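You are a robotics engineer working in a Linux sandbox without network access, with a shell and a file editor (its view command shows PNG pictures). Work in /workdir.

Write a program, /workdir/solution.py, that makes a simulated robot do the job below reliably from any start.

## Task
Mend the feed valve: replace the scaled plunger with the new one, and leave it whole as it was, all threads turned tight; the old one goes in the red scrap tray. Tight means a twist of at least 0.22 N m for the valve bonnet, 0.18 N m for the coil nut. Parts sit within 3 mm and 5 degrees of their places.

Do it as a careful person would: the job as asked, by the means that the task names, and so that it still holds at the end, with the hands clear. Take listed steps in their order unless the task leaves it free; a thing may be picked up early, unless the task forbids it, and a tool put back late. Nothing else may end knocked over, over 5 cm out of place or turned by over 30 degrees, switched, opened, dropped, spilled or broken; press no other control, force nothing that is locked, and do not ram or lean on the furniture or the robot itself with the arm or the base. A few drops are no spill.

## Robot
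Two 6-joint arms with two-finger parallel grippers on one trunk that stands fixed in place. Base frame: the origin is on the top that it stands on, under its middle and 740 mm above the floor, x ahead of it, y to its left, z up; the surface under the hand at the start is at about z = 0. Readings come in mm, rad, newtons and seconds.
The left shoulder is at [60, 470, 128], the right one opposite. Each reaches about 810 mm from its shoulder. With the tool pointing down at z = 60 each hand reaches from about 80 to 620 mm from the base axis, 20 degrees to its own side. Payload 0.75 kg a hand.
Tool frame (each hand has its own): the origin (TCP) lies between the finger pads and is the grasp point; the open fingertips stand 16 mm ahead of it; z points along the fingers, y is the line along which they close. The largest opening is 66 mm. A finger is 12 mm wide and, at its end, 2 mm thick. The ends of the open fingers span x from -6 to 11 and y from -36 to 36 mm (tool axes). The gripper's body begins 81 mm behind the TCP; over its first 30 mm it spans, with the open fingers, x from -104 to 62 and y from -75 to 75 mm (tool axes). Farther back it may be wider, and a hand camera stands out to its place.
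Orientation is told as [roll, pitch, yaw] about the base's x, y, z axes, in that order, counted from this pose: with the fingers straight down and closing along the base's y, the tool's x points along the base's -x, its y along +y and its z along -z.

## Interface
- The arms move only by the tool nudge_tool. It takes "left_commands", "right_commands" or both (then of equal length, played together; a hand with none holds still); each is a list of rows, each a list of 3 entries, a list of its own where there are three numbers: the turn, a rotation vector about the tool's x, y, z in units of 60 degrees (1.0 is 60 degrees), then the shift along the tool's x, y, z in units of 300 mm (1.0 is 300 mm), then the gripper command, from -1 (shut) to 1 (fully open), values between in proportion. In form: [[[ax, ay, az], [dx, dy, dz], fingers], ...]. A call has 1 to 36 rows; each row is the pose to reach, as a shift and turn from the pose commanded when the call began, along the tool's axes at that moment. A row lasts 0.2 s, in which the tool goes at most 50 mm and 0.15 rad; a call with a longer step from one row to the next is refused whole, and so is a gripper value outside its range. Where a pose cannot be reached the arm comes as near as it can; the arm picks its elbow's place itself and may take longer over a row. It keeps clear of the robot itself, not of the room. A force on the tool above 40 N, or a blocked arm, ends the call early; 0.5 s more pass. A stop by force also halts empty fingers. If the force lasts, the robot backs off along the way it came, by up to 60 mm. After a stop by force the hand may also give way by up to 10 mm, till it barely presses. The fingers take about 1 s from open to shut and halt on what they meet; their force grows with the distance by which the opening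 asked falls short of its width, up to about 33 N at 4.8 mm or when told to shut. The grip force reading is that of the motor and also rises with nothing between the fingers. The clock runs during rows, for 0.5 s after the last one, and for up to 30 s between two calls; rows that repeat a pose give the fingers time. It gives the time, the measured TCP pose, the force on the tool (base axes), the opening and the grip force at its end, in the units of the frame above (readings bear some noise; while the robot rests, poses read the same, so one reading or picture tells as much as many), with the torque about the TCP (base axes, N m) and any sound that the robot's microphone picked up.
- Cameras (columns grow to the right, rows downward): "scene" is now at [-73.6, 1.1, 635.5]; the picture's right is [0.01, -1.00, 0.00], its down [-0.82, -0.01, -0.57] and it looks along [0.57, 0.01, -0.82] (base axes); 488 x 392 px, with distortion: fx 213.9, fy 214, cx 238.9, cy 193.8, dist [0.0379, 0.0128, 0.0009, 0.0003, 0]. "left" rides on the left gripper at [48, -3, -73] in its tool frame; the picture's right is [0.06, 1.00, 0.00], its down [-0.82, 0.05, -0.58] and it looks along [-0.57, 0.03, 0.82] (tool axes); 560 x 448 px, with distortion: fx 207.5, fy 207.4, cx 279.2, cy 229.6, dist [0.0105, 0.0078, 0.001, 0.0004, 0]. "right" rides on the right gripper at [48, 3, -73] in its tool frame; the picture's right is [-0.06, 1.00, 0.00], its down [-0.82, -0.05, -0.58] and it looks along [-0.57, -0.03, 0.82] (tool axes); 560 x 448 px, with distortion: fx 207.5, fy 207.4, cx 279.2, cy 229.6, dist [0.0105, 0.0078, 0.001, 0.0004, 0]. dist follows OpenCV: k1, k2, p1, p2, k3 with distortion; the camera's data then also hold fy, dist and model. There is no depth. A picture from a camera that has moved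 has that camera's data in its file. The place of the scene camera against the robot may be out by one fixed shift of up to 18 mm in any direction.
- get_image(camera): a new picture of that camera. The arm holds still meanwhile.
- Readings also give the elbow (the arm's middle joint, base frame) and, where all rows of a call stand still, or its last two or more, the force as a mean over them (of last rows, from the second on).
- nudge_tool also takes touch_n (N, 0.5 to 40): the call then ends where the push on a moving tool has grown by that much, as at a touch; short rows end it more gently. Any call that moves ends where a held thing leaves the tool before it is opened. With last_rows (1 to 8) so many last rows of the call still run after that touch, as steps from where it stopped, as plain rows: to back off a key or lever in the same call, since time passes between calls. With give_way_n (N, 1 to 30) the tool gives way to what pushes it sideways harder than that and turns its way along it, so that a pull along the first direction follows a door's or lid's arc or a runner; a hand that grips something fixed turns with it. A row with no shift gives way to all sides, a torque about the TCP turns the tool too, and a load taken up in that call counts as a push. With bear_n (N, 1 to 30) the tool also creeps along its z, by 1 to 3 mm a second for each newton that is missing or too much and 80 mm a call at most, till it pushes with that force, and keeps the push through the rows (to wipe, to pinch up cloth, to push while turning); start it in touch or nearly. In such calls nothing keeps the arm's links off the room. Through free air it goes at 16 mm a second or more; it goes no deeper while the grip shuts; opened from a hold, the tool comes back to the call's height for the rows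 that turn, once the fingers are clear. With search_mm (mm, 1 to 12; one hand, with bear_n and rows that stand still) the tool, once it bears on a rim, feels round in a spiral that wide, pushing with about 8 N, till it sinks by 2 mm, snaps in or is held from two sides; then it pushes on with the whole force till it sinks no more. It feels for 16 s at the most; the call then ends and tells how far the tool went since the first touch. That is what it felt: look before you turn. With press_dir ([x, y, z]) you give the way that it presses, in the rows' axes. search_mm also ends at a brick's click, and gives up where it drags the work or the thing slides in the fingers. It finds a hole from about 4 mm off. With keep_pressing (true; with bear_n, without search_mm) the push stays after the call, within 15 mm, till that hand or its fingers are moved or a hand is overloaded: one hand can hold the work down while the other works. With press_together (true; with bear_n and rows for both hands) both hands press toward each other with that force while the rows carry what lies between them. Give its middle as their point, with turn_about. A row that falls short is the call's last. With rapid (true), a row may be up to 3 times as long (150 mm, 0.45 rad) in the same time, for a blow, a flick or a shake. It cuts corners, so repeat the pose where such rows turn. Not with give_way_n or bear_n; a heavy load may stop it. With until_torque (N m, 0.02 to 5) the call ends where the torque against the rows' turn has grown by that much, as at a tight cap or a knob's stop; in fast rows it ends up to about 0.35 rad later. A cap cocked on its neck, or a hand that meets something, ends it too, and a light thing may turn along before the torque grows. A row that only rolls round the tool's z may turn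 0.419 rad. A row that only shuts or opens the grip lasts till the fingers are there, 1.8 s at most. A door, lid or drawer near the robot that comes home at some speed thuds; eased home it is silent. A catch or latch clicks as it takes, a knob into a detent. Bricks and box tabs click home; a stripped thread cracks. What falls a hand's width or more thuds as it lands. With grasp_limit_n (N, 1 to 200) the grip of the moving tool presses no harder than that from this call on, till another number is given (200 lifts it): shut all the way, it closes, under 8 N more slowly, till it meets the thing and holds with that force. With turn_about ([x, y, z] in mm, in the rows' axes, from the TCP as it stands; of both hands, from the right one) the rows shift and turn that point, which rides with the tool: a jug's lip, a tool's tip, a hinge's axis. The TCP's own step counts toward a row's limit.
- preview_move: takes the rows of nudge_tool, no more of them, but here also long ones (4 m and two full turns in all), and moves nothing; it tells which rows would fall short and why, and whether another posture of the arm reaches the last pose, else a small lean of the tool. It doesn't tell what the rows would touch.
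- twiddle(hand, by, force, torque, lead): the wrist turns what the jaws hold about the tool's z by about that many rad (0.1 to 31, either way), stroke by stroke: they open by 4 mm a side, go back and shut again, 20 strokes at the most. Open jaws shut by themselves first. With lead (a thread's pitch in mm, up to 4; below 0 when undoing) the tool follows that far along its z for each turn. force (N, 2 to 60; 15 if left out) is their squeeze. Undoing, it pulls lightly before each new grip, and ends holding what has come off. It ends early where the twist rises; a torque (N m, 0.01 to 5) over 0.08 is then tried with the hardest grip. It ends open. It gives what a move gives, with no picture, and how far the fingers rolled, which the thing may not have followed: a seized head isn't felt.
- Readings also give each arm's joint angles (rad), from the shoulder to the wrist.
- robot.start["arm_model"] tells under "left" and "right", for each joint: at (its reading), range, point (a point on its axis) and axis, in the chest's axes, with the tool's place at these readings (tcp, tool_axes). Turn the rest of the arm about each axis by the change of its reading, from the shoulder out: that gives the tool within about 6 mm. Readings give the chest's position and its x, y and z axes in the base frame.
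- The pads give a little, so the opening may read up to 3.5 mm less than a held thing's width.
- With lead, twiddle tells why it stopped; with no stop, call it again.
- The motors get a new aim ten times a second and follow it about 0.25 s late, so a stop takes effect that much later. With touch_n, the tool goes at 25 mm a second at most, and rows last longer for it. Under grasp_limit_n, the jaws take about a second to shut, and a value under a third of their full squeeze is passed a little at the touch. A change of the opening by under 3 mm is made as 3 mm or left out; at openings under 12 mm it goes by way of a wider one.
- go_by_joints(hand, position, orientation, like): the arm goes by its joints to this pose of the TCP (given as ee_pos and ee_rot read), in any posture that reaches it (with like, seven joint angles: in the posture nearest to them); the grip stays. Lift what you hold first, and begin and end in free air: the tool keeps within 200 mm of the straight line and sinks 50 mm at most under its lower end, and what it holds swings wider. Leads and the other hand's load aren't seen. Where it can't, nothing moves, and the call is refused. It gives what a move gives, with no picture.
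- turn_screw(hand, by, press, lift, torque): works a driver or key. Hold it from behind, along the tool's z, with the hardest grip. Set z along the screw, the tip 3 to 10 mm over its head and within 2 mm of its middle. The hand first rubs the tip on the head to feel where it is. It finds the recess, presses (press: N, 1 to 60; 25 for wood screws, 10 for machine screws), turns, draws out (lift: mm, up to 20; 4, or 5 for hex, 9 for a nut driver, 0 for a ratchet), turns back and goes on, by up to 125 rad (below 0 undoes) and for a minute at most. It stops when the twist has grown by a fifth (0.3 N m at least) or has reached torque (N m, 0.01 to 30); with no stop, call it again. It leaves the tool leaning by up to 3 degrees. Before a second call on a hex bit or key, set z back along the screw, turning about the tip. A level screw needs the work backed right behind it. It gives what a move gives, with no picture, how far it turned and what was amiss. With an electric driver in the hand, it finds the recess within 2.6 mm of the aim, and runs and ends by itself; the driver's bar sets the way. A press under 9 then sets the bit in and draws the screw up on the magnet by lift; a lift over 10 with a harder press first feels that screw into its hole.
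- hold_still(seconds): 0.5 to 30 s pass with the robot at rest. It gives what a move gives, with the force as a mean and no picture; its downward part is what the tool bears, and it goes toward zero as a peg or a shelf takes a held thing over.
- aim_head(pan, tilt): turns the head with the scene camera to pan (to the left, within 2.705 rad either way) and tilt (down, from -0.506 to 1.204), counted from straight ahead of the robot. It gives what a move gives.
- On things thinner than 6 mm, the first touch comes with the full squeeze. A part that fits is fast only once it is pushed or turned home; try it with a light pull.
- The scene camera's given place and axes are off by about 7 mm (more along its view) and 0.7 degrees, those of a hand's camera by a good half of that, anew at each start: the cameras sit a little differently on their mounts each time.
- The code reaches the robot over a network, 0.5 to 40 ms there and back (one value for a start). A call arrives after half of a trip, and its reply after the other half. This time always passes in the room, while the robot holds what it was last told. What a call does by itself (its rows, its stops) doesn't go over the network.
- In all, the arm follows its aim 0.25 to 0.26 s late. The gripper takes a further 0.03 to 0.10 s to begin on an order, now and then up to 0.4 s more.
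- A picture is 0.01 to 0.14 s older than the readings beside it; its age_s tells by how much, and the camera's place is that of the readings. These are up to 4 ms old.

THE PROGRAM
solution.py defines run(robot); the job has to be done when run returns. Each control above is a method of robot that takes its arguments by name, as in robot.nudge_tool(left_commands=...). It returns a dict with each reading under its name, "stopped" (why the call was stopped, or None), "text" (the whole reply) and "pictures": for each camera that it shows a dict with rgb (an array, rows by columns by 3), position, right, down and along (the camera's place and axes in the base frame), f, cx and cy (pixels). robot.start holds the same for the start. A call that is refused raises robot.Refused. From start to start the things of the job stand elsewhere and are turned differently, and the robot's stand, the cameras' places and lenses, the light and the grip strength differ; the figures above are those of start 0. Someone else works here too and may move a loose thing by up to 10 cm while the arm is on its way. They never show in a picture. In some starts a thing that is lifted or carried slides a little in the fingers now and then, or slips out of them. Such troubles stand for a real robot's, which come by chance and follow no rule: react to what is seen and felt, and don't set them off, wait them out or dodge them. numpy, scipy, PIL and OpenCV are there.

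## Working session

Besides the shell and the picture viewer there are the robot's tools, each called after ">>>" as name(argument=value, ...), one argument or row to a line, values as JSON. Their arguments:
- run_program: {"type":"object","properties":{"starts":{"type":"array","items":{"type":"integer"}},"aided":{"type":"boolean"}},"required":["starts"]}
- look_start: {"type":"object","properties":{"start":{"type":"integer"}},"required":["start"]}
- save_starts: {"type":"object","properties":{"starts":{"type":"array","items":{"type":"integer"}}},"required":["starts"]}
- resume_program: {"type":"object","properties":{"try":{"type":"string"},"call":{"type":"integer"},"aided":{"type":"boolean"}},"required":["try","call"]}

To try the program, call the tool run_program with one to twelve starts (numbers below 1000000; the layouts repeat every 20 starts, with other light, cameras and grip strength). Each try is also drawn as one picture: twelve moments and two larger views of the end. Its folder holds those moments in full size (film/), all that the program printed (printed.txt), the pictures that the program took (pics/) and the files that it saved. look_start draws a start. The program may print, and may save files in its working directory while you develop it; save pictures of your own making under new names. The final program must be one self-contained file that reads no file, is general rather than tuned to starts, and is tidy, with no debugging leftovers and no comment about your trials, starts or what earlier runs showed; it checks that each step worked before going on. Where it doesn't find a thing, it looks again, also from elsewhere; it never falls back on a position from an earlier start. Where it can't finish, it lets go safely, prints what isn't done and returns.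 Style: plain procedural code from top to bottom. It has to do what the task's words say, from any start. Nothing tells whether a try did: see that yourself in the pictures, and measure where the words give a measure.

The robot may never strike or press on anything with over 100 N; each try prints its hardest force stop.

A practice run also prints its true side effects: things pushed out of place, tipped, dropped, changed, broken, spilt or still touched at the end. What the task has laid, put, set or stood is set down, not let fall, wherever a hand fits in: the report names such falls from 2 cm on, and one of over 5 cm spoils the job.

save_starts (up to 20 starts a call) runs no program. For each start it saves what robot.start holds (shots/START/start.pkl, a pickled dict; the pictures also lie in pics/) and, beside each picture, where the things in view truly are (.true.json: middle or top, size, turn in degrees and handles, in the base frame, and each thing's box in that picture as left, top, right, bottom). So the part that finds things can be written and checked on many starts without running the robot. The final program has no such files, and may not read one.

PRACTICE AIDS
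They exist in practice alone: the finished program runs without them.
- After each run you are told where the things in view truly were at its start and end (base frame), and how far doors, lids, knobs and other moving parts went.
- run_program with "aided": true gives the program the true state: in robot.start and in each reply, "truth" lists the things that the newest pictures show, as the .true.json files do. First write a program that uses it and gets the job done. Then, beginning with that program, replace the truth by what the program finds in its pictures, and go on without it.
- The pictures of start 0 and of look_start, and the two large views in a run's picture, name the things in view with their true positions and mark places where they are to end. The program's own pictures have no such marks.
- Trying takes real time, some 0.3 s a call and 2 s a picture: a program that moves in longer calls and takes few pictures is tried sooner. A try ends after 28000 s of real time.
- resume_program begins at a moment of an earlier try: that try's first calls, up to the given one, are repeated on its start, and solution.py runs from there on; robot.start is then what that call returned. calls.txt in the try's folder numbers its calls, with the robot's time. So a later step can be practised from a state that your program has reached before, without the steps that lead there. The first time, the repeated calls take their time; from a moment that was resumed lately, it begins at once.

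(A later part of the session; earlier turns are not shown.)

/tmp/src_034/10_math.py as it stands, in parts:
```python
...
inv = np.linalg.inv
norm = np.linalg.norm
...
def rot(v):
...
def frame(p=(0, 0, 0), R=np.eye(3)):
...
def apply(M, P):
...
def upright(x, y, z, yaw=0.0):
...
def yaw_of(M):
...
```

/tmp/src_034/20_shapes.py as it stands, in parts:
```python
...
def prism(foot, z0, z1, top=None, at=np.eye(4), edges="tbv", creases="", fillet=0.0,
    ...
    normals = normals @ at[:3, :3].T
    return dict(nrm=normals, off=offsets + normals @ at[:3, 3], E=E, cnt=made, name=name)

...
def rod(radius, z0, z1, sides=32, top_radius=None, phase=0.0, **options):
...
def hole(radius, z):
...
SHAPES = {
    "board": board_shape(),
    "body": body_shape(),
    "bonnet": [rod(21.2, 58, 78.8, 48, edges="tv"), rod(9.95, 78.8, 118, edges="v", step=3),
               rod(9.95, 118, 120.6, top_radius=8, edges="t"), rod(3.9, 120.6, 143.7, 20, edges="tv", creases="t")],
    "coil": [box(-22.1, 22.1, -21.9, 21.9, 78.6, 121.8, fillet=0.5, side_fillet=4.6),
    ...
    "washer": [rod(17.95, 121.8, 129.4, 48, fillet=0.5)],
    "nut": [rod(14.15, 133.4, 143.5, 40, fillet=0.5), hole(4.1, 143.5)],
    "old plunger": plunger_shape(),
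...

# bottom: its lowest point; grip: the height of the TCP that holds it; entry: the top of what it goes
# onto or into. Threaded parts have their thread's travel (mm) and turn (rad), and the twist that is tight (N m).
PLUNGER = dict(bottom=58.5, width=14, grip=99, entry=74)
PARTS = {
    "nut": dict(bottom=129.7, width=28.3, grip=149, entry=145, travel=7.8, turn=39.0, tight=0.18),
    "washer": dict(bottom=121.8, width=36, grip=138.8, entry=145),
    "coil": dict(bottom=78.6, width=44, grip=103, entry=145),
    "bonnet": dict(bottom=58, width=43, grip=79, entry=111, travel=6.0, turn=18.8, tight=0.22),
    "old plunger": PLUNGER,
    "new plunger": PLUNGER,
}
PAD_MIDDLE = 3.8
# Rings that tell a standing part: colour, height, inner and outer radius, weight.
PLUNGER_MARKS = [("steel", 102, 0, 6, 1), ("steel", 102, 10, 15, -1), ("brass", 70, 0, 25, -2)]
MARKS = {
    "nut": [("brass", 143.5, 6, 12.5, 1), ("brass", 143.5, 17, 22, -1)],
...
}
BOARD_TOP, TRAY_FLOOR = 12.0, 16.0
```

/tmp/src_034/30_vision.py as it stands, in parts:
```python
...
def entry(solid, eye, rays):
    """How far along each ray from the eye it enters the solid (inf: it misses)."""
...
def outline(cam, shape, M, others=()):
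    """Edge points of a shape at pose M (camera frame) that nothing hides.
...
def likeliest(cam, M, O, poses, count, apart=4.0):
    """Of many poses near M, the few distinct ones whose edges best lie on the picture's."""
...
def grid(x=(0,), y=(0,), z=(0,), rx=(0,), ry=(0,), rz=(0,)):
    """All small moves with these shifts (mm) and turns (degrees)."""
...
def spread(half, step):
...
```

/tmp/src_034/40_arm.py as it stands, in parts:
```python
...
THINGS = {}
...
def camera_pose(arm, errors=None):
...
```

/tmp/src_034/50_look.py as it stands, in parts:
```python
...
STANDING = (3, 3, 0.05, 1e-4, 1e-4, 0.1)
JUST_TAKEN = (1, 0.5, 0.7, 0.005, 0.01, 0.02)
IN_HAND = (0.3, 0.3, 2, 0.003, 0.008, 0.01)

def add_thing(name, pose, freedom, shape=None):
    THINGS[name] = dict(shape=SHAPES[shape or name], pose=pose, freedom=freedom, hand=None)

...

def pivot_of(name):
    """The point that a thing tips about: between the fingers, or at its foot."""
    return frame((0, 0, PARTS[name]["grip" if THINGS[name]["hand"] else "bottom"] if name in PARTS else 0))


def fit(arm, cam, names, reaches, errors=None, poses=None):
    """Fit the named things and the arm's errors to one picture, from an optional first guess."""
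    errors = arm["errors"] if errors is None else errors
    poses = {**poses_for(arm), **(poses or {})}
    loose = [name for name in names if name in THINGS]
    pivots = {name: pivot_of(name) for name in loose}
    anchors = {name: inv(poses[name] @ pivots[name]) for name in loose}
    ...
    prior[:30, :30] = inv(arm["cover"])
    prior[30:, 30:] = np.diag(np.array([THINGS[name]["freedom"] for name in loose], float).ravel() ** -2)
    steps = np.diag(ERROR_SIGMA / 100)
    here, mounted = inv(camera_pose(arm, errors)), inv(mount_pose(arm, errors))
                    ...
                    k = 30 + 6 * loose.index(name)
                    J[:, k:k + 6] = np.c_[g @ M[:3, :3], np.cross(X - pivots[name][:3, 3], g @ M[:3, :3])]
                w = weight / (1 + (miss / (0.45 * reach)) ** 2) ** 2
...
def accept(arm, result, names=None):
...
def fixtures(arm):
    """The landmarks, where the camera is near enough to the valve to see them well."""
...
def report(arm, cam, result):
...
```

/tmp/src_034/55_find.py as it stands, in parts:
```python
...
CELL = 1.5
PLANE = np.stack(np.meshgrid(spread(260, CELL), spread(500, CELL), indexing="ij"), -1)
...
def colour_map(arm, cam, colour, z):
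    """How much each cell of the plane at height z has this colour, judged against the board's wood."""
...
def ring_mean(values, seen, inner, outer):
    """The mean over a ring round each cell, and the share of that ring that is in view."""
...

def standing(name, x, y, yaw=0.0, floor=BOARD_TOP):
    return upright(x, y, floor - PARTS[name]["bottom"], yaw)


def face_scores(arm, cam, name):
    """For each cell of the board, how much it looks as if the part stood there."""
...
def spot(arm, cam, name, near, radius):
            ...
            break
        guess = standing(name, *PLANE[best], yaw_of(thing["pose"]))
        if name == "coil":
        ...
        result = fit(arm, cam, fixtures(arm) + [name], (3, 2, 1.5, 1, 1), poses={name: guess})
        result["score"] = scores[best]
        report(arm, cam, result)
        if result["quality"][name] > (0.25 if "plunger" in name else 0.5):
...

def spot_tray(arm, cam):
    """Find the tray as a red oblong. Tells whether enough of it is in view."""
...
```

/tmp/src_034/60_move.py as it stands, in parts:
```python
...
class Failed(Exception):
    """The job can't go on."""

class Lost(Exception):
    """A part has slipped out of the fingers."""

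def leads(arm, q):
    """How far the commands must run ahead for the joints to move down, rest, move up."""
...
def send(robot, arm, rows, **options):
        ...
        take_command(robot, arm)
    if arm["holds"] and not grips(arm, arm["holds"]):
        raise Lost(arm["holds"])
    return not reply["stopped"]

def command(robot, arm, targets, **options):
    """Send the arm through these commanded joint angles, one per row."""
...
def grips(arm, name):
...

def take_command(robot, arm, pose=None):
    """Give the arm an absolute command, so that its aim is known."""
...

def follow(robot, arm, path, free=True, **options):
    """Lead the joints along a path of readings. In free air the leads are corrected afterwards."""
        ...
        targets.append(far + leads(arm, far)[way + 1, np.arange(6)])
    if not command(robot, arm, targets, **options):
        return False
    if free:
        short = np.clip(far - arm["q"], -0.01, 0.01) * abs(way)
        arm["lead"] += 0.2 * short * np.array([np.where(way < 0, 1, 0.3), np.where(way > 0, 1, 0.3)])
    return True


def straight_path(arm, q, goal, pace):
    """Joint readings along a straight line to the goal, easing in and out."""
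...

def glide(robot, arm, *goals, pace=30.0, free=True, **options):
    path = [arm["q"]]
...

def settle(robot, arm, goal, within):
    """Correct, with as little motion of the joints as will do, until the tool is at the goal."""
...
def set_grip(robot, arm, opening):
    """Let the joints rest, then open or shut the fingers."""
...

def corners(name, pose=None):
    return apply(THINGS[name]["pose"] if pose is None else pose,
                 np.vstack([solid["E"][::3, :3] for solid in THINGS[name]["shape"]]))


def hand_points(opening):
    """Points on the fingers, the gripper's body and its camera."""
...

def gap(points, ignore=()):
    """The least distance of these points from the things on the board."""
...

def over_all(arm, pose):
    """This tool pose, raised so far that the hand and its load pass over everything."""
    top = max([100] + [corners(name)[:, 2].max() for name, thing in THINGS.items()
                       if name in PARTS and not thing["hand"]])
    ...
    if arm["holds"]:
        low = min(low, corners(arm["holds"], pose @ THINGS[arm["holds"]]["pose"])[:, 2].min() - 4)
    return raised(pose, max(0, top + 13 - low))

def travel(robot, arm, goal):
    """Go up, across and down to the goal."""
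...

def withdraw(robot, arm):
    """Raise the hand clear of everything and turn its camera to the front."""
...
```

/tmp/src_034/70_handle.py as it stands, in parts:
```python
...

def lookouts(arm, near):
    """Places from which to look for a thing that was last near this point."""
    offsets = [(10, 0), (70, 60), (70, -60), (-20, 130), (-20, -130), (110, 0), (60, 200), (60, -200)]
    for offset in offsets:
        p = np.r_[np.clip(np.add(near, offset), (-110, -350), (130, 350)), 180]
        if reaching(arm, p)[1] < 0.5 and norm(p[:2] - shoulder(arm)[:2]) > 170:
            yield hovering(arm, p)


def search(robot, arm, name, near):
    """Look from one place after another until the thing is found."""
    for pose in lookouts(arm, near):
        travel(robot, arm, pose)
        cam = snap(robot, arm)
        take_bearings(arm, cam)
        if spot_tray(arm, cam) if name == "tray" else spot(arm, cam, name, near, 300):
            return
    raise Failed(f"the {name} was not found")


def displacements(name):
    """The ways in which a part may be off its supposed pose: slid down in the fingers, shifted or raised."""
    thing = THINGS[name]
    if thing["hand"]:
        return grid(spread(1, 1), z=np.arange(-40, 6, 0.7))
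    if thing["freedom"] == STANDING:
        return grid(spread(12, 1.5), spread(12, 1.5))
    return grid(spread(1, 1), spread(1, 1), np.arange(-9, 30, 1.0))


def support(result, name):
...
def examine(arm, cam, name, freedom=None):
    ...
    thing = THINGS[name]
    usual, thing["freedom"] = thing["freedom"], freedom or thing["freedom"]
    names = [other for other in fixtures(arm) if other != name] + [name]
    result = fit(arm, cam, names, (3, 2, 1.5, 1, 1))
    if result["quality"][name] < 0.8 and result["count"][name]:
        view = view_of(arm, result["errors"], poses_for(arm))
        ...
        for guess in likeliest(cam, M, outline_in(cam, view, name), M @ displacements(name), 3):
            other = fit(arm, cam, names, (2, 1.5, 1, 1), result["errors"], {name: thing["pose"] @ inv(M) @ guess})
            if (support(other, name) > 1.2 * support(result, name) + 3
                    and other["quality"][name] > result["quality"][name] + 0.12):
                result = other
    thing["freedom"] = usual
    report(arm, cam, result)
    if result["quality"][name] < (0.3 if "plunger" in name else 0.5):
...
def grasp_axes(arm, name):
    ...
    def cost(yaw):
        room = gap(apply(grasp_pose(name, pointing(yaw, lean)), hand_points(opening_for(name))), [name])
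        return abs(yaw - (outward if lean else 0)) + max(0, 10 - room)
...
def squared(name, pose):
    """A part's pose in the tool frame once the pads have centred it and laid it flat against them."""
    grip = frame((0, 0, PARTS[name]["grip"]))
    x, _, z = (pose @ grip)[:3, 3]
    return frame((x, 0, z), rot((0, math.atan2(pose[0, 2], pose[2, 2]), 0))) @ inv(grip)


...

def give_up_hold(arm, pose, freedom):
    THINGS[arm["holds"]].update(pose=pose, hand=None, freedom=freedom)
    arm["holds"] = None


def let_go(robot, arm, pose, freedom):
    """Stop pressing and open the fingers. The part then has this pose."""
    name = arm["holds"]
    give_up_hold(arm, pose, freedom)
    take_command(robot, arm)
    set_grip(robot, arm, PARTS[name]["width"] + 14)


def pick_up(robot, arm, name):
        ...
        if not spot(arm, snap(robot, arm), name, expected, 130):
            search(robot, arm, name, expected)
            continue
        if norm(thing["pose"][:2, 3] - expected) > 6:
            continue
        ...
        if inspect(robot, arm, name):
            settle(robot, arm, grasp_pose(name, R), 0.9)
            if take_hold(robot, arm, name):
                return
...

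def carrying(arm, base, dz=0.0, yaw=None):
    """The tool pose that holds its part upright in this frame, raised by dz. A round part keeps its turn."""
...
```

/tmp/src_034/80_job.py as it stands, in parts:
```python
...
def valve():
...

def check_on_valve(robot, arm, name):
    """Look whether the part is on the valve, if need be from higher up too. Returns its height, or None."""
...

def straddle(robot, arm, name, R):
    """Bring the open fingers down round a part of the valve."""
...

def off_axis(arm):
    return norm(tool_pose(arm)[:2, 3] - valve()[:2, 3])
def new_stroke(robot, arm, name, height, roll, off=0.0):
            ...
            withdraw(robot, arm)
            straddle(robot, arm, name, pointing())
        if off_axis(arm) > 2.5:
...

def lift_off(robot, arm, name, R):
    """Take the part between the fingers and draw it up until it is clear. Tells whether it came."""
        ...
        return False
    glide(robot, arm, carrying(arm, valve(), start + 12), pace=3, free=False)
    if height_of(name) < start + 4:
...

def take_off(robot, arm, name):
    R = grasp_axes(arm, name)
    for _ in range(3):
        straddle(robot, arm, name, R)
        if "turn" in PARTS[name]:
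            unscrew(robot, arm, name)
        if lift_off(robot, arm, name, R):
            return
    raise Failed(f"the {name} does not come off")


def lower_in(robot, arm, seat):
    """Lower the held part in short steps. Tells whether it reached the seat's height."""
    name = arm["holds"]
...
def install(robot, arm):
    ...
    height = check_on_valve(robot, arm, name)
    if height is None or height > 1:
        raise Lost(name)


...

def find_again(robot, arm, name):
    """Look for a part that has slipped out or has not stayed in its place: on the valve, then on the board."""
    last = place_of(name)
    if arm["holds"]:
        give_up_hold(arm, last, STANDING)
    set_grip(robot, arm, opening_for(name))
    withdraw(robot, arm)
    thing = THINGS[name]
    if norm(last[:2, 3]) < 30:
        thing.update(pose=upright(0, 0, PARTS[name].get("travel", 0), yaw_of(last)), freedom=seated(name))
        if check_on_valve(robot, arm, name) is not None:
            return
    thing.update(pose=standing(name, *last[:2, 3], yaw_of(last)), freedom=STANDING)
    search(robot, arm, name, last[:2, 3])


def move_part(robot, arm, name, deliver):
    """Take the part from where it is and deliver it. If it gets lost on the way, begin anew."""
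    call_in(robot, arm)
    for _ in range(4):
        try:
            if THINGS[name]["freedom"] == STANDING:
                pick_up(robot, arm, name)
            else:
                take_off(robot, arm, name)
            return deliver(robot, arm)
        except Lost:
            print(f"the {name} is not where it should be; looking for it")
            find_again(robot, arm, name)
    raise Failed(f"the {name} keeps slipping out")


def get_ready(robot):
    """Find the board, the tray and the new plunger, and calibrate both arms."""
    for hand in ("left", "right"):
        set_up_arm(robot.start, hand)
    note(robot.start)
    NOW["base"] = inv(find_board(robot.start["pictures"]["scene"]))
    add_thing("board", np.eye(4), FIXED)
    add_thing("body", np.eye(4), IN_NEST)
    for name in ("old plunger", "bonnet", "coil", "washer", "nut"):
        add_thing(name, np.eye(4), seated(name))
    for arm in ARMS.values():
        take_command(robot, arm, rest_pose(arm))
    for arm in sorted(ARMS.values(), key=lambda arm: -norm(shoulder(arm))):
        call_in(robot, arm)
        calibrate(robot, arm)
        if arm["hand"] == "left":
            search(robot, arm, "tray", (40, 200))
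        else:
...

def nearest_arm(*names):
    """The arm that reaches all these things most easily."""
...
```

View /tmp/m.png

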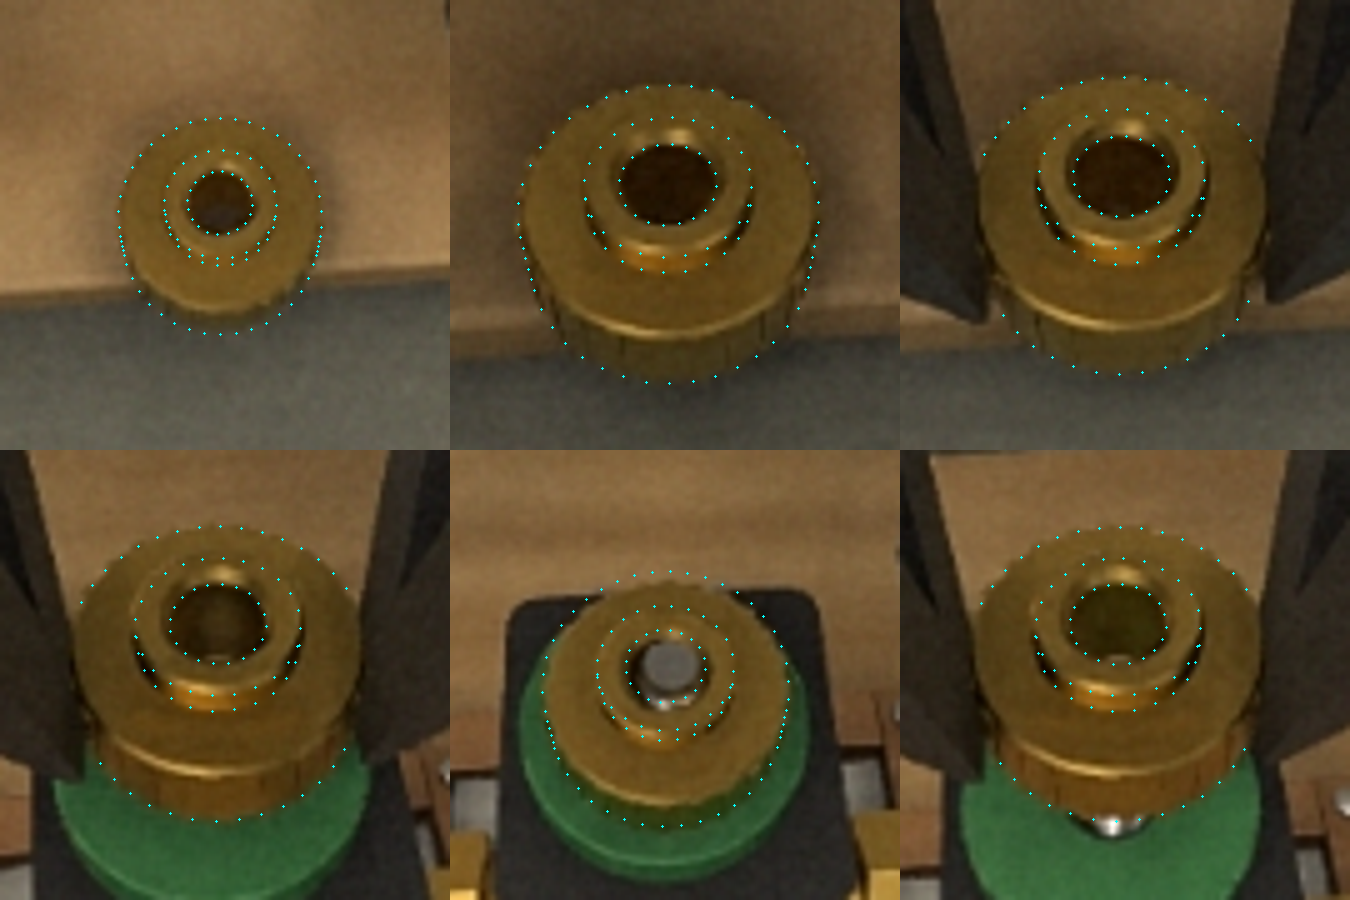

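```bash
cd /workdir && python3 - <<'E'
import re
def sub(path, old, new, count=1):
    s=open(path).read()
    assert s.count(old)>=1, (path, old)
    assert count!=1 or s.count(old)==1, (path, old, s.count(old))
    open(path,'w').write(s.replace(old,new))

# ---- shapes
p='src/20_shapes.py'
sub(p,'''    "nut": [rod(14.15, 133.4, 143.5, 40, fillet=0.5), hole(4.1, 143.5)],''',
'''    "nut": [rod(14.15, 133.4, 143.5, 40, fillet=0.5), hole(4.1, 143.5),
            rod(7.8, 130.3, 133.4, 24, creases="tb"), rod(4.5, 130.2, 130.4, 20, edges="b", creases="b")],''')
s=open(p).read()
a=s.index('# bottom: its lowest point'); b=s.index('PAD_MIDDLE =')
s=s[:a]+'''# bottom: its lowest point; grip: the height of the TCP that holds it; entry: the top of what it goes
# onto or into; rests: how high its middle is when it stands, lies on its side, is upside down.
# Threaded parts have their thread's travel (mm) and turn (rad), and the twist that is tight (N m).
PLUNGER = dict(bottom=58.5, width=14, grip=99, entry=74, rests=(26.5, 6.9), colour="steel")
PARTS = {
    "nut": dict(bottom=129.7, width=28.3, grip=149, entry=145, rests=(8.8, 14.15, 5.0), colour="brass",
                travel=7.8, turn=39.0, tight=0.18),
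    "washer": dict(bottom=121.8, width=36, grip=138.8, entry=145, rests=(3.8,), colour="green"),
    "coil": dict(bottom=78.6, width=44, grip=103, entry=145, rests=(21.6,), colour="black"),
    "bonnet": dict(bottom=58, width=43, grip=79, entry=111, rests=(10.4, 21.2), colour="brass",
                   travel=6.0, turn=18.8, tight=0.22),
    "old plunger": PLUNGER,
    "new plunger": PLUNGER,
}
'''+s[b:]
s=s.replace('''BOARD_TOP, TRAY_FLOOR = 12.0, 16.0
''','''BOARD_TOP, TRAY_FLOOR = 12.0, 16.0


def middle_of(name):
    return np.array([0, 0, PARTS[name]["bottom"] + PARTS[name]["rests"][0]])


def quarters(pose):
    """By how many quarter turns a pose is tipped over."""
    return round(math.acos(np.clip(pose[2, 2], -1, 1)) / (math.pi / 2))


def rest_frame(name, tipped):
    """A part's pose over its foot when it rests, tipped forward by so many quarter turns."""
    return frame((0, 0, PARTS[name]["rests"][tipped]), rot((0, tipped * math.pi / 2, 0))) @ frame(-middle_of(name))


def resting(name, xy, yaw=0.0, floor=BOARD_TOP, tipped=0):
    return upright(*xy, floor, yaw) @ rest_frame(name, tipped)
''')
open(p,'w').write(s)

# ---- look
p='src/50_look.py'
sub(p,'''JUST_TAKEN =''','''LEANING = (3, 3, 3, 0.2, 0.2, 0.1)
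JUST_TAKEN =''')
sub(p,'''def add_thing(name, pose, freedom, shape=None):
    THINGS[name] = dict(shape=SHAPES[shape or name], pose=pose, freedom=freedom, hand=None)''',
'''def add_thing(name, pose, freedom):
    THINGS[name] = dict(shape=SHAPES[name], pose=pose, freedom=freedom, hand=None, fallen=False)''')
sub(p,'''def pivot_of(name):
    """The point that a thing tips about: between the fingers, or at its foot."""
    return frame((0, 0, PARTS[name]["grip" if THINGS[name]["hand"] else "bottom"] if name in PARTS else 0))''',
'''def pivot_of(name, pose):
    """The frame that a thing's freedom is counted in: between the fingers, or at its foot."""
    if name not in PARTS:
        return np.eye(4)
    return frame((0, 0, PARTS[name]["grip"])) if THINGS[name]["hand"] else inv(rest_frame(name, quarters(pose)))''')
sub(p,'pivots = {name: pivot_of(name) for name in loose}','pivots = {name: pivot_of(name, poses[name]) for name in loose}')
sub(p,'''                    J[:, k:k + 6] = np.c_[g @ M[:3, :3], np.cross(X - pivots[name][:3, 3], g @ M[:3, :3])]''',
'''                    pull = g @ (M @ pivots[name])[:3, :3]
                    J[:, k:k + 6] = np.c_[pull, np.cross(apply(inv(pivots[name]), X), pull)]''')
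sub(p,'''def fit(arm, cam, names, reaches, errors=None, poses=None):
    """Fit the named things and the arm's errors to one picture, from an optional first guess."""
''','''def fit(arm, cam, names, reaches, errors=None, poses=None, freedom=None):
    """Fit the named things and the arm's errors to one picture.

    Optional are a first guess of errors and poses, and another freedom for the thing named last."""
''')
sub(p,'''    prior[30:, 30:] = np.diag(np.array([THINGS[name]["freedom"] for name in loose], float).ravel() ** -2)
''','''    freedoms = [freedom if freedom and name == names[-1] else THINGS[name]["freedom"] for name in loose]
    prior[30:, 30:] = np.diag(np.array(freedoms, float).ravel() ** -2)
''')

# ---- find
p='src/55_find.py'
sub(p,'''def standing(name, x, y, yaw=0.0, floor=BOARD_TOP):
    return upright(x, y, floor - PARTS[name]["bottom"], yaw)


''','')
sub(p,'guess = standing(name, *PLANE[best], yaw_of(thing["pose"]))','guess = resting(name, PLANE[best], yaw_of(thing["pose"]))')
sub(p,'''        result["score"] = scores[best]
''','')
sub(p,'''def spot_tray(arm, cam):''','''def floor_under(xy):
    """The height of the table, the board or whatever low thing is at this point."""
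    levels = [0.0]
    for name in ("board", "body", "tray"):
        above = apply(inv(THINGS[name]["pose"]), (*xy, 24))
        levels += [24 - entry(solid, above, np.array([[0, 0, -1.0]]))[0] for solid in SHAPES[name]]
    return max(level for level in levels if level < 24)


def rests_on_line(arm, cam, name, point):
    """The part's likeliest poses on the line of sight through this point, for each way in which it can rest."""
    camera, yaw = camera_pose(arm), yaw_of(THINGS[name]["pose"])
    for tipped, height in enumerate(PARTS[name]["rests"]):
        floor = BOARD_TOP
        for _ in range(2):
            xy = (point + (camera[:3, 3] - point) * (floor + height - point[2]) / (camera[2, 3] - point[2]))[:2]
            floor = floor_under(xy)
        turns = spread(45, 3) if name == "coil" else spread(24, 6) if tipped == 1 else (0,)
        rest = rest_frame(name, tipped)
        moves = inv(rest) @ grid(spread(12, 1.5), spread(12, 1.5), rz=turns) @ rest
        for k in range(8 if tipped == 1 else 1):
            M = inv(camera) @ resting(name, xy, yaw + k * math.pi / 4, floor, tipped)
            O = outline(cam, SHAPES[name], M)
            if len(O) > 15:
                yield camera @ likeliest(cam, M, O, M @ moves, 1)[0]


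def make_out(arm, cam, name, point):
    """Find how a fallen part rests near this point. Tells whether it is there."""
    def merit(result):
        return (result["quality"][name] - 0.4) * math.sqrt(result["count"][name])

    results = [fit(arm, cam, [name], (2, 1.5, 1, 1), poses={name: guess})
               for guess in rests_on_line(arm, cam, name, point)]
    if not results:
        return False
    guess = {name: max(results, key=merit)["poses"][name]}
    flat, leaning = (fit(arm, cam, fixtures(arm) + [name], (3, 2, 1.5, 1, 1), poses=guess, freedom=freedom)
                     for freedom in (STANDING, LEANING))
    result = leaning if leaning["quality"][name] > flat["quality"][name] + 0.15 else flat
    report(arm, cam, result)
    if result["quality"][name] < (0.35 if "plunger" in name else 0.55) or result["count"][name] < 25:
        return False
    accept(arm, result)
    return True


def spot_fallen(arm, cam, name, near, radius):
    """Find a part that rests in any way, on the board or beside it. Tells whether it is there."""
    z, eye = BOARD_TOP + 8, camera_pose(arm)[:3, 3]
    values, seen = colour_map(arm, cam, PARTS[name]["colour"], z)
    outside = ring_mean(values, seen, 28, 34)[0]
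    for other, thing in THINGS.items():
        for solid in thing["shape"] if other not in (name, "board", "tray") and len(thing["shape"]) else ():
            P = apply(thing["pose"], solid["corners"])
            shadow = P[:, :2] + (P[:, :2] - eye[:2]) * ((P[:, 2] - z) / np.maximum(eye[2] - P[:, 2], 5))[:, None]
            cells = np.round((shadow - PLANE[0, 0]) / CELL).astype(np.int32)[:, ::-1]
            if P[:, 2].max() > z or PARTS[name]["colour"] == "steel":
                cv2.fillConvexPoly(values, cv2.convexHull(cells), 0)
    inside, share = ring_mean(values, seen, 0, 0.45 * PARTS[name]["width"])
    scores = (inside - 0.7 * outside) * (share > 0.5) * (norm(PLANE - near, axis=2) < radius)
    for _ in range(4):
        best = np.unravel_index(scores.argmax(), scores.shape)
        if scores[best] < 0.2:
            break
        if make_out(arm, cam, name, np.r_[PLANE[best], z]):
            return True
        scores[norm(PLANE - PLANE[best], axis=2) < 20] = 0
    return False


def spot_tray(arm, cam):''')
sub(p,' and len(thing["shape"]) else ()',' else ()')
sub('src/20_shapes.py','E=E, cnt=made, name=name)','E=E, corners=apply(at, np.vstack([lo, hi])), cnt=made, name=name)')
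E
grep -n "standing(" src/*.py
```

```text
src/70_handle.py:195:        pose = carrying(arm, standing(name, *xy))
src/70_handle.py:203:    base = standing(name, *xy, floor=floor)
src/70_handle.py:209:    let_go(robot, arm, standing(name, x, y, yaw_of(P), floor), STANDING)
src/70_handle.py:219:        travel(robot, arm, over_all(arm, carrying(arm, standing(name, *xy))))
src/70_handle.py:232:        travel(robot, arm, over_all(arm, carrying(arm, standing(name, *xy, floor=TRAY_FLOOR))))
src/70_handle.py:236:            travel(robot, arm, over_all(arm, carrying(arm, standing(name, *xy, floor=TRAY_FLOOR))))
src/80_job.py:256:    thing.update(pose=standing(name, *last[:2, 3], yaw_of(last)), freedom=STANDING)
src/80_job.py:294:            add_thing("new plunger", standing("new plunger", 0, -500), STANDING)
```

```bash
cd /workdir && cat > /tmp/yaw.py <<'E'
import sys,glob; sys.path.insert(0,'/workdir/dev')
from geo import *
for d in sorted(glob.glob('/workdir/runs/03[034]*')):
    r=d.split('/')[-1]
    try: F=fits(r)
    except Exception: continue
    out=[]
    for f in F:
        t=f['things'].get('coil')
        if t and not t['hand'] and norm(t['pose'][:2,3])<5 and 'coil' in f['quality'] and f['count']['coil']>20:
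            out.append((f['n'],round(np.degrees(yaw_of(f['poses']['coil'])),1)))
    late=[o for o in out if o[0]>300]
    print(r,out[8][1] if len(out)>8 else None,[o[1] for o in late[:2]],[o[1] for o in late[-4:]], 'body %.1f'%np.degrees(yaw_of(F[-1]['poses']['body'])))
E
python3 /tmp/yaw.py
```

```text
030_start11 -0.1 [np.float64(-0.1), np.float64(-0.5)] [np.float64(0.3), np.float64(0.3), np.float64(0.2), np.float64(-0.6)] body -0.3
030_start12 -0.2 [np.float64(-0.5), np.float64(-0.6)] [np.float64(-0.6), np.float64(-0.6), np.float64(-0.6), np.float64(-0.9)] body -0.7
030_start13 0.3 [np.float64(-0.5), np.float64(-0.5)] [np.float64(-0.6), np.float64(-0.5), np.float64(-0.2), np.float64(-0.9)] body -0.4
030_start14 -0.1 [np.float64(0.1), np.float64(-0.2)] [np.float64(0.1), np.float64(-0.6), np.float64(-0.7), np.float64(-1.3)] body -0.3
030_start15 -0.2 [np.float64(-0.4), np.float64(-0.8)] [np.float64(-0.2), np.float64(-0.4), np.float64(-0.3), np.float64(-0.5)] body -0.1
030_start16 -0.1 [] [] body 0.3
030_start17 -0.1 [] [] body -0.4
030_start19 -0.0 [np.float64(-0.6), np.float64(-0.6)] [np.float64(-0.6), np.float64(-0.3), np.float64(-0.3), np.float64(-0.9)] body -0.3
030_start6 0.2 [] [] body 0.3
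033_start6 0.1 [np.float64(-0.5), np.float64(-1.0)] [np.float64(-1.0), np.float64(-0.9), np.float64(-0.8), np.float64(-1.1)] body -0.5
034_start16 -0.2 [np.float64(-0.5), np.float64(-0.4)] [np.float64(-0.7), np.float64(-0.4), np.float64(-0.5), np.float64(-0.9)] body -0.5
034_start17 -0.2 [np.float64(-0.2), np.float64(-0.4)] [np.float64(-0.5), np.float64(-0.6), np.float64(-0.6), np.float64(-1.2)] body -0.6
034_start18 -0.2 [] [] body 0.2
034_start19 -0.1 [np.float64(-0.4), np.float64(-0.5)] [np.float64(-0.5), np.float64(-0.5), np.float64(-0.5), np.float64(-0.9)] body -0.7
034_start20 -0.3 [np.float64(-0.6), np.float64(-0.6)] [np.float64(-0.6), np.float64(-0.7), np.float64(-0.8), np.float64(-1.5)] body -1.0
034_start21 0.1 [np.float64(0.1), np.float64(-0.3)] [np.float64(-0.7), np.float64(-0.4), np.float64(-0.4), np.float64(-0.6)] body -0.7
034_start22 0.1 [np.float64(-0.5), np.float64(-0.7)] [np.float64(-0.7), np.float64(-0.6), np.float64(-0.7), np.float64(-1.0)] body -0.5
034_start23 -0.2 [np.float64(-0.4), np.float64(-0.2)] [np.float64(-0.5), np.float64(-0.6), np.float64(-0.7), np.float64(-0.8)] body -0.5
034_start5 -0.1 [np.float64(-0.5), np.float64(-0.6)] [np.float64(-0.8), np.float64(-0.7), np.float64(-0.7), np.float64(-1.1)] body -0.7
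034_start9 -0.0 [np.float64(-0.6), np.float64(-0.8)] [np.float64(-0.7), np.float64(-0.7), np.float64(-0.8), np.float64(-1.2)] body -0.7
```

```bash
cd /workdir && cat > /tmp/ed.py <<'E'
def sub(path, old, new):
    s=open(path).read()
    assert s.count(old)==1, (path, old, s.count(old))
    open(path,'w').write(s.replace(old,new))
def between(path, a, b, new):
    s=open(path).read()
    assert s.count(a)==1, (path, a, s.count(a))
    i=s.index(a); j=s.index(b,i) if b else len(s)
    open(path,'w').write(s[:i]+new+s[j:])
E
python3 - <<'E'
import sys; sys.path.insert(0,'/tmp')
from ed import *
p='src/60_move.py'
between(p,'class Lost(Exception):','def leads','''class Stopped(Failed):
    """A move through free air has been stopped."""


class Lost(Failed):
    """A part has slipped out of the fingers, or is not where it was put."""


''')
sub(p,'''    if arm["holds"] and not grips(arm, arm["holds"]):
        raise Lost(arm["holds"])
''','''    name = arm["holds"]
    if name and not grips(arm, name):
        give_up_hold(arm, place_of(name), STANDING)
        raise Lost(f"the {name} has slipped out")
''')
sub(p,'''def take_command(''','''def give_up_hold(arm, pose, freedom):
    THINGS[arm["holds"]].update(pose=pose, hand=None, freedom=freedom)
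    arm["holds"] = None


def take_command(''')
sub(p,'''    if not command(robot, arm, targets, **options):
        return False
    if free:
''','''    if not command(robot, arm, targets) and free:
        raise Stopped(NOW["reply"]["stopped"])
    if free:
''')
sub(p,'def follow(robot, arm, path, free=True, **options):','def follow(robot, arm, path, free=True):')
sub(p,'''np.where(way > 0, 1, 0.3)])
    return True
''','''np.where(way > 0, 1, 0.3)])
''')
between(p,'def glide(','def settle','''def plan(arm, goals, pace=30.0):
    path = [arm["q"]]
    for goal in goals:
        path += straight_path(arm, path[-1], goal, pace)
    return np.array(path[1:])


def glide(robot, arm, *goals, pace=30.0, free=True):
    follow(robot, arm, plan(arm, goals, pace), free)


''')
between(p,'def gap(','def over_all','''def gap(points, ignore=None, floor=BOARD_TOP):
    """The least distance of these points from the things that rise above this floor."""
    least = np.inf
    for name, thing in THINGS.items():
        if name != ignore and not thing["hand"]:
            P = apply(inv(thing["pose"]), points)
            for solid in thing["shape"]:
                if apply(thing["pose"], solid["corners"])[:, 2].max() > floor + 1:
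                    least = min(least, (P @ solid["nrm"].T - solid["off"]).max(1).min())
    return least


''')
between(p,'def travel(','def withdraw','''def route(arm, goal):
    """The poses on the way up, across and down to the goal. A long roll goes by way of the wrist's middle."""
    here = tool_pose(arm)
    if norm(goal[:2, 3] - here[:2, 3]) < 8 and norm(rotvec(inv(here) @ goal)) < 0.5:
        return [goal]
    poses = [here, over_all(arm, here), over_all(arm, goal), goal]
    if abs(wrap(yaw_of(goal) - yaw_of(here))) > 1.2:
        halfway = (poses[1] + poses[2])[:3, 3] / 2
        poses.insert(2, over_all(arm, hovering(arm, halfway, reaching(arm, halfway)[0])))
    return [b for a, b in zip(poses, poses[1:]) if norm(untwist(inv(a) @ b)) > 1e-3]


def travel(robot, arm, goal):
    glide(robot, arm, *route(arm, goal))


def can_travel(arm, goal):
    """Whether the arm gets to the goal, with its wrist well bent all the way."""
    try:
        return plan(arm, route(arm, goal))[:, 4].min() > 0.3
    except Failed:
        return False


''')
sub(p,'''def corners(name, pose=None):
    return apply(THINGS[name]["pose"] if pose is None else pose,
                 np.vstack([solid["E"][::3, :3] for solid in THINGS[name]["shape"]]))
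''','''def heights_on(name, pose):
    return apply(pose, np.vstack([solid["corners"] for solid in SHAPES[name]]))[:, 2]
''')
sub(p,'[corners(name)[:, 2].max() for','[heights_on(name, thing["pose"]).max() for')
sub(p,'corners(arm["holds"], pose @ THINGS[arm["holds"]]["pose"])[:, 2].min() - 4','heights_on(arm["holds"], pose @ THINGS[arm["holds"]]["pose"]).min() - 4')

p='src/70_handle.py'
between(p,'def lookouts(','def displacements','''def lookouts(arm, near):
    """Places from which to look for a thing that was last near this point."""
    offsets = [(10, 0), (70, 60), (70, -60), (-20, 130), (-20, -130), (-120, 0), (110, 0),
               (-140, 130), (-140, -130), (60, 200), (60, -200)]
    for offset in offsets:
        p = np.r_[np.clip(np.add(near, offset), (-170, -350), (130, 350)), 180]
        if reaching(arm, p)[1] < 0.5 and norm(p[:2] - shoulder(arm)[:2]) > 170:
            yield hovering(arm, p)


def search(robot, arm, name, near):
    """Look from one place after another. Tells whether the thing was found."""
    for pose in lookouts(arm, near):
        travel(robot, arm, pose)
        cam = snap(robot, arm)
        take_bearings(arm, cam)
        if name == "tray":
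            found = spot_tray(arm, cam)
        else:
            found = (spot_fallen if THINGS[name]["fallen"] else spot)(arm, cam, name, near, 300)
        if found:
            return True
    return False


''')
sub(p,'''        return grid(spread(12, 1.5), spread(12, 1.5))
''','''        return grid(spread(12, 1.5), spread(12, 1.5))
    if name == "coil":
        return grid(z=np.arange(-9, 30, 1.0), rz=spread(45, 3))
''')
sub(p,'''    usual, thing["freedom"] = thing["freedom"], freedom or thing["freedom"]
''','')
sub(p,'''    result = fit(arm, cam, names, (3, 2, 1.5, 1, 1))
''','''    result = fit(arm, cam, names, (3, 2, 1.5, 1, 1), freedom=freedom)
''')
sub(p,'''            other = fit(arm, cam, names, (2, 1.5, 1, 1), result["errors"], {name: thing["pose"] @ inv(M) @ guess})
''','''            poses = {name: thing["pose"] @ inv(M) @ guess}
            other = fit(arm, cam, names, (2, 1.5, 1, 1), result["errors"], poses, freedom)
''')
sub(p,'''    thing["freedom"] = usual
''','')
sub(p,'hand_points(opening_for(name))), [name])','hand_points(opening_for(name))), name)')
sub(p,'''    grip = frame((0, 0, PARTS[name]["grip"]))
    x, _, z = (pose @ grip)[:3, 3]
    return frame((x, 0, z), rot((0, math.atan2(pose[0, 2], pose[2, 2]), 0))) @ inv(grip)
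''','''    x, _, z = apply(pose, middle_of(name))
    return frame((x, 0, z), rot((0, math.atan2(pose[0, 2], pose[2, 2]), 0))) @ frame(-middle_of(name))
''')
sub(p,'''def give_up_hold(arm, pose, freedom):
    THINGS[arm["holds"]].update(pose=pose, hand=None, freedom=freedom)
    arm["holds"] = None


''','')
sub(p,'''            search(robot, arm, name, expected)
            continue
''','''            if not search(robot, arm, name, expected):
                raise Lost(f"the {name} is not standing on the board")
            continue
''')
between(p,'def carrying(',None,'''def holding_at(arm, pose):
    """The tool pose that has the held part at this pose."""
    return pose @ inv(THINGS[arm["holds"]]["pose"])


def places_for(arm):
    """Poses on the board for the held part, as near to upright as the hand can lean, the handiest first."""
    name, home = arm["holds"], shoulder(arm)[:2]
    in_hand = THINGS[name]["pose"]
    lean = wrap(math.atan2(in_hand[0, 2], in_hand[2, 2]) + 1) + math.pi - 1
    tipped = int(np.clip(math.ceil((lean - 1.05) / (math.pi / 2)), 0, len(PARTS[name]["rests"]) - 1))
    others = [thing["pose"][:2, 3] for other, thing in THINGS.items()
              if other in PARTS and thing["freedom"] == STANDING]
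    cells = [np.array((x, y)) for x in spread(120, 15) for y in spread(375, 15)]
    for xy in sorted(cells, key=lambda xy: norm(xy) + 0.5 * norm(xy - home)):
        if abs(xy[1]) < 125 or not 240 < norm(xy - home) < 530 or any(norm(xy - other) < 85 for other in others):
            continue
        pose = resting(name, xy, tipped=tipped)
        tools = [holding_at(arm, pose)] + [middle_grasp(name, pose, pointing(0, TURNING_LEAN))] * bool(tipped)
        points = np.vstack([apply(tool, hand_points(opening_for(name))) for tool in tools])
        if gap(np.array([[*xy, 18]])) > 48 and gap(points) > 18 and all(can_travel(arm, tool) for tool in tools):
            yield pose


def set_down(robot, arm, pose):
    """Lower the held part until it rests at about this pose, let go and rise."""
    name = arm["holds"]
    glide(robot, arm, holding_at(arm, raised(pose, 15)))
    inspect(robot, arm, name)
    glide(robot, arm, holding_at(arm, raised(pose, -3)), pace=4, free=False)
    rest = rest_frame(name, quarters(pose))
    foot, floor = place_of(name) @ inv(rest), (pose @ inv(rest))[2, 3]
    let_go(robot, arm, upright(*foot[:2, 3], floor, yaw_of(foot)) @ rest, STANDING)
    glide(robot, arm, raised(tool_pose(arm), 30), pace=12)


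def park(robot, arm):
    """Set the held part on an empty place of the board."""
    name, taken = arm["holds"], []
    for pose in places_for(arm):
        xy = apply(pose, middle_of(name))[:2]
        if any(norm(xy - other) < 60 for other in taken):
            continue
        travel(robot, arm, over_all(arm, holding_at(arm, pose)))
        if is_bare(arm, snap(robot, arm), xy):
            return set_down(robot, arm, pose)
        taken.append(xy)
        inspect(robot, arm, name)
    raise Failed(f"there is no room on the board for the {name}")


def in_tray(name):
    return (abs(apply(inv(THINGS["tray"]["pose"]) @ place_of(name), middle_of(name))) < (47, 62, 50)).all()


def scrap(robot, arm):
    """Stand the held plunger in the tray."""
    name = arm["holds"]
    for _ in range(5):
        xy = THINGS["tray"]["pose"][:2, 3]
        pose = resting(name, xy, yaw_of(place_of(name)), TRAY_FLOOR)
        travel(robot, arm, over_all(arm, holding_at(arm, pose)))
        if not spot_tray(arm, snap(robot, arm)):
            if not search(robot, arm, "tray", xy):
                raise Failed("the tray was not found")
            travel(robot, arm, over_all(arm, holding_at(arm, pose)))
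        if norm(THINGS["tray"]["pose"][:2, 3] - xy) < 15:
            set_down(robot, arm, pose)
            cam = snap(robot, arm)
            if not (examine(arm, cam, name) or spot_fallen(arm, cam, name, xy, 90)) or not in_tray(name):
                raise Lost(f"the {name} is not seen in the tray")
            return
    raise Failed("the tray does not stay in its place")


# ---------------------------------------------------------------- fallen parts
# A part that lies on its side or upside down is taken with the hand leaning
# back and set down with the hand leaning forward: a quarter turn each time.

TURNING_LEAN = -0.63


def middle_grasp(name, pose, R):
    """The tool pose that has a resting part's middle between the fingertips, as deep as the floor allows."""
    height = PARTS[name]["rests"][quarters(pose)]
    depth = min(6, (height - 1 - 4.8 * abs(R[2, 0])) / -R[2, 2])
    return frame(apply(pose, middle_of(name)) - R @ (PAD_MIDDLE, 0, 16 - depth), R)


def axes_for_fallen(arm, name):
    """Tool axes with which the hand gets at a fallen part, if possible such that it can turn it."""
    pose = THINGS[name]["pose"]
    tipped, choices = quarters(pose), []
    floor = (pose @ inv(rest_frame(name, tipped)))[2, 3]
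    any_way = tipped != 1 and name != "coil"
    for turn in np.arange(-5, 7) * math.pi / 6 if any_way else (0, -0.3, 0.3):
        for lean in (TURNING_LEAN, 0, 0.4, 0.8):
            goal = middle_grasp(name, pose, pointing(turn if any_way else yaw_of(pose) + turn, lean))
            points = np.vstack([apply(raised(goal, dz), hand_points(PARTS[name]["width"] + 16)) for dz in (0, 30, 60)])
            room = gap(points, name, floor)
            cost = 2 * abs(lean - TURNING_LEAN * bool(tipped)) + 0.3 * abs(turn) + 0.4 * max(0, 10 - room)
            if room > 0:
                choices.append((cost, goal))
    for _, goal in sorted(choices, key=lambda choice: choice[0]):
        if can_travel(arm, goal):
            return goal[:3, :3]
    raise Failed(f"the hand can't get at the fallen {name}")


def pick_up_fallen(robot, arm, name):
    """Take a fallen part. Tells whether that worked; two looks on the way make sure of how it rests."""
    thing = THINGS[name]
    set_grip(robot, arm, PARTS[name]["width"] + 16)
    R = axes_for_fallen(arm, name)
    travel(robot, arm, raised(middle_grasp(name, thing["pose"], R), 55))
    for closer in (True, False):
        before = thing["pose"]
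        middle = apply(before, middle_of(name))
        if not make_out(arm, snap(robot, arm), name, middle) or quarters(thing["pose"]) != quarters(before):
            return False
        turn = wrap(yaw_of(thing["pose"]) - yaw_of(before))
        if abs(turn) > 0.4 or norm(apply(thing["pose"], middle_of(name)) - middle) > 15:
            return False
        R = rot((0, 0, turn)) @ R
        goal = middle_grasp(name, thing["pose"], R)
        if closer:
            glide(robot, arm, raised(goal, 25), goal, pace=12)
    settle(robot, arm, goal, 0.9)
    return take_hold(robot, arm, name)


def retrieve(robot, arm, name):
    """Find a fallen part and pick it up."""
    near, seen = apply(THINGS[name]["pose"], middle_of(name))[:2], False
    for _ in range(5):
        before = THINGS[name]["pose"]
        if not seen and not search(robot, arm, name, near):
            raise Failed(f"the {name} was not found")
        before = THINGS[name]["pose"]
        if pick_up_fallen(robot, arm, name):
            return
        seen = THINGS[name]["pose"] is not before
    raise Failed(f"the fallen {name} could not be picked up")
''')
sub(p,'''        before = THINGS[name]["pose"]
        if not seen and not search''','''        if not seen and not search''')

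p='src/80_job.py'
sub(p,'''def check_on_valve(''','''def carrying(arm, height, yaw=None):
    """The tool pose that holds its part this high over its place in the valve. A round part keeps its turn."""
    name = arm["holds"]
    if yaw is None:
        yaw = 0.0 if name == "coil" else yaw_of(place_of(name))
    return holding_at(arm, valve() @ upright(0, 0, height, yaw))


def check_on_valve(''')
s=open(p).read().replace('carrying(arm, valve(), ','carrying(arm, '); open(p,'w').write(s)
between(p,'def take_off(','def lower_in','''def take_off(robot, arm, name):
    """Take a part off the valve. One that rests on the end of its thread is first tried without turning."""
    part = PARTS[name]
    for attempt in range(4):
        straddle(robot, arm, name)
        if "turn" in part and (attempt or height_of(name) < part["travel"] - 1.5):
            unscrew(robot, arm, name)
        if lift_off(robot, arm, name):
            return
    raise Failed(f"the {name} does not come off")


''')
between(p,'def straddle(','def off_axis','''def straddle(robot, arm, name):
    """Bring the open fingers down round a part of the valve."""
    set_grip(robot, arm, min(66, PARTS[name]["width"] + 16))
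    travel(robot, arm, over_all(arm, grasp_pose(name, grasp_axes(arm, name))))
    if check_on_valve(robot, arm, name) is None:
        raise Failed(f"the {name} is not seen on the valve")
    R = grasp_axes(arm, name)
    settle(robot, arm, over_all(arm, grasp_pose(name, R)), 1.5)
    glide(robot, arm, grasp_pose(name, R), pace=12)
    inspect(robot, arm, name)
    settle(robot, arm, grasp_pose(name, R), 0.9)


''')
sub(p,'straddle(robot, arm, name, pointing())','straddle(robot, arm, name)')
sub(p,'def lift_off(robot, arm, name, R):','def lift_off(robot, arm, name):')
sub(p,'''    settle(robot, arm, grasp_pose(name, R), 0.9)
    if not take_hold''','''    if "turn" in part:
        settle(robot, arm, grasp_pose(name, pointing()), 0.9)
    if not take_hold''')
sub(p,'''    if height is None or height > 1:
        raise Lost(name)
''','''    askew = name == "coil" and abs(yaw_of(inv(valve()) @ place_of(name))) > 3 * DEGREE
    if height is None or height > 1 or askew:
        raise Lost(f"the {name} does not sit in its place")
''')
between(p,'def find_again(','def get_ready','''def find_again(robot, arm, name):
    """Look for a lost part on the valve. If it is not there, pick it up from where it has fallen."""
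    thing = THINGS[name]
    last, yaw = apply(thing["pose"], middle_of(name))[:2], yaw_of(thing["pose"])
    if norm(last) < 30:
        thing.update(pose=upright(0, 0, PARTS[name].get("travel", 0), yaw), freedom=seated(name))
    set_grip(robot, arm, opening_for(name))
    if norm(last) < 30:
        withdraw(robot, arm)
        thing["fallen"] = check_on_valve(robot, arm, name) is None
    if thing["fallen"]:
        thing.update(pose=resting(name, last, yaw), freedom=STANDING)
        retrieve(robot, arm, name)


def move_part(robot, arm, name, deliver):
    """Take the part from where it is and deliver it. If it falls on the way, stand it up again and begin anew."""
    thing = THINGS[name]
    call_in(robot, arm)
    for _ in range(20):
        try:
            if arm["holds"] and thing["fallen"]:
                park(robot, arm)
                thing["fallen"] = quarters(thing["pose"]) > 0
            elif arm["holds"]:
                return deliver(robot, arm)
            elif thing["fallen"]:
                find_again(robot, arm, name)
            elif thing["freedom"] == STANDING:
                pick_up(robot, arm, name)
            else:
                take_off(robot, arm, name)
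        except Lost as trouble:
            print(f"{trouble}; looking for it")
            thing["fallen"] = True
        except Stopped as trouble:
            print(f"{trouble}; backing off")
            withdraw(robot, arm)
    raise Failed(f"too much has gone wrong with the {name}")


''')
between(p,'''        if arm["hand"] == "left":
            search''','def nearest_arm','''        name, near = ("tray", (40, 200)) if arm["hand"] == "left" else ("new plunger", (-70, -120))
        if not search(robot, arm, name, near):
            raise Failed(f"the {name} was not found")


''')
sub(p,'''    for arm in ARMS.values():
        take_command(robot, arm, rest_pose(arm))
''','''    add_thing("new plunger", resting("new plunger", (0, -500)), STANDING)
    for arm in ARMS.values():
        take_command(robot, arm, rest_pose(arm))
''')
E
./mk.sh dev/full.py && python3 -m pyflakes dev/sol.py 2>&1 | head; grep -n "corners(" src/*.py
```

```text
python3.13: No module named pyflakes
```

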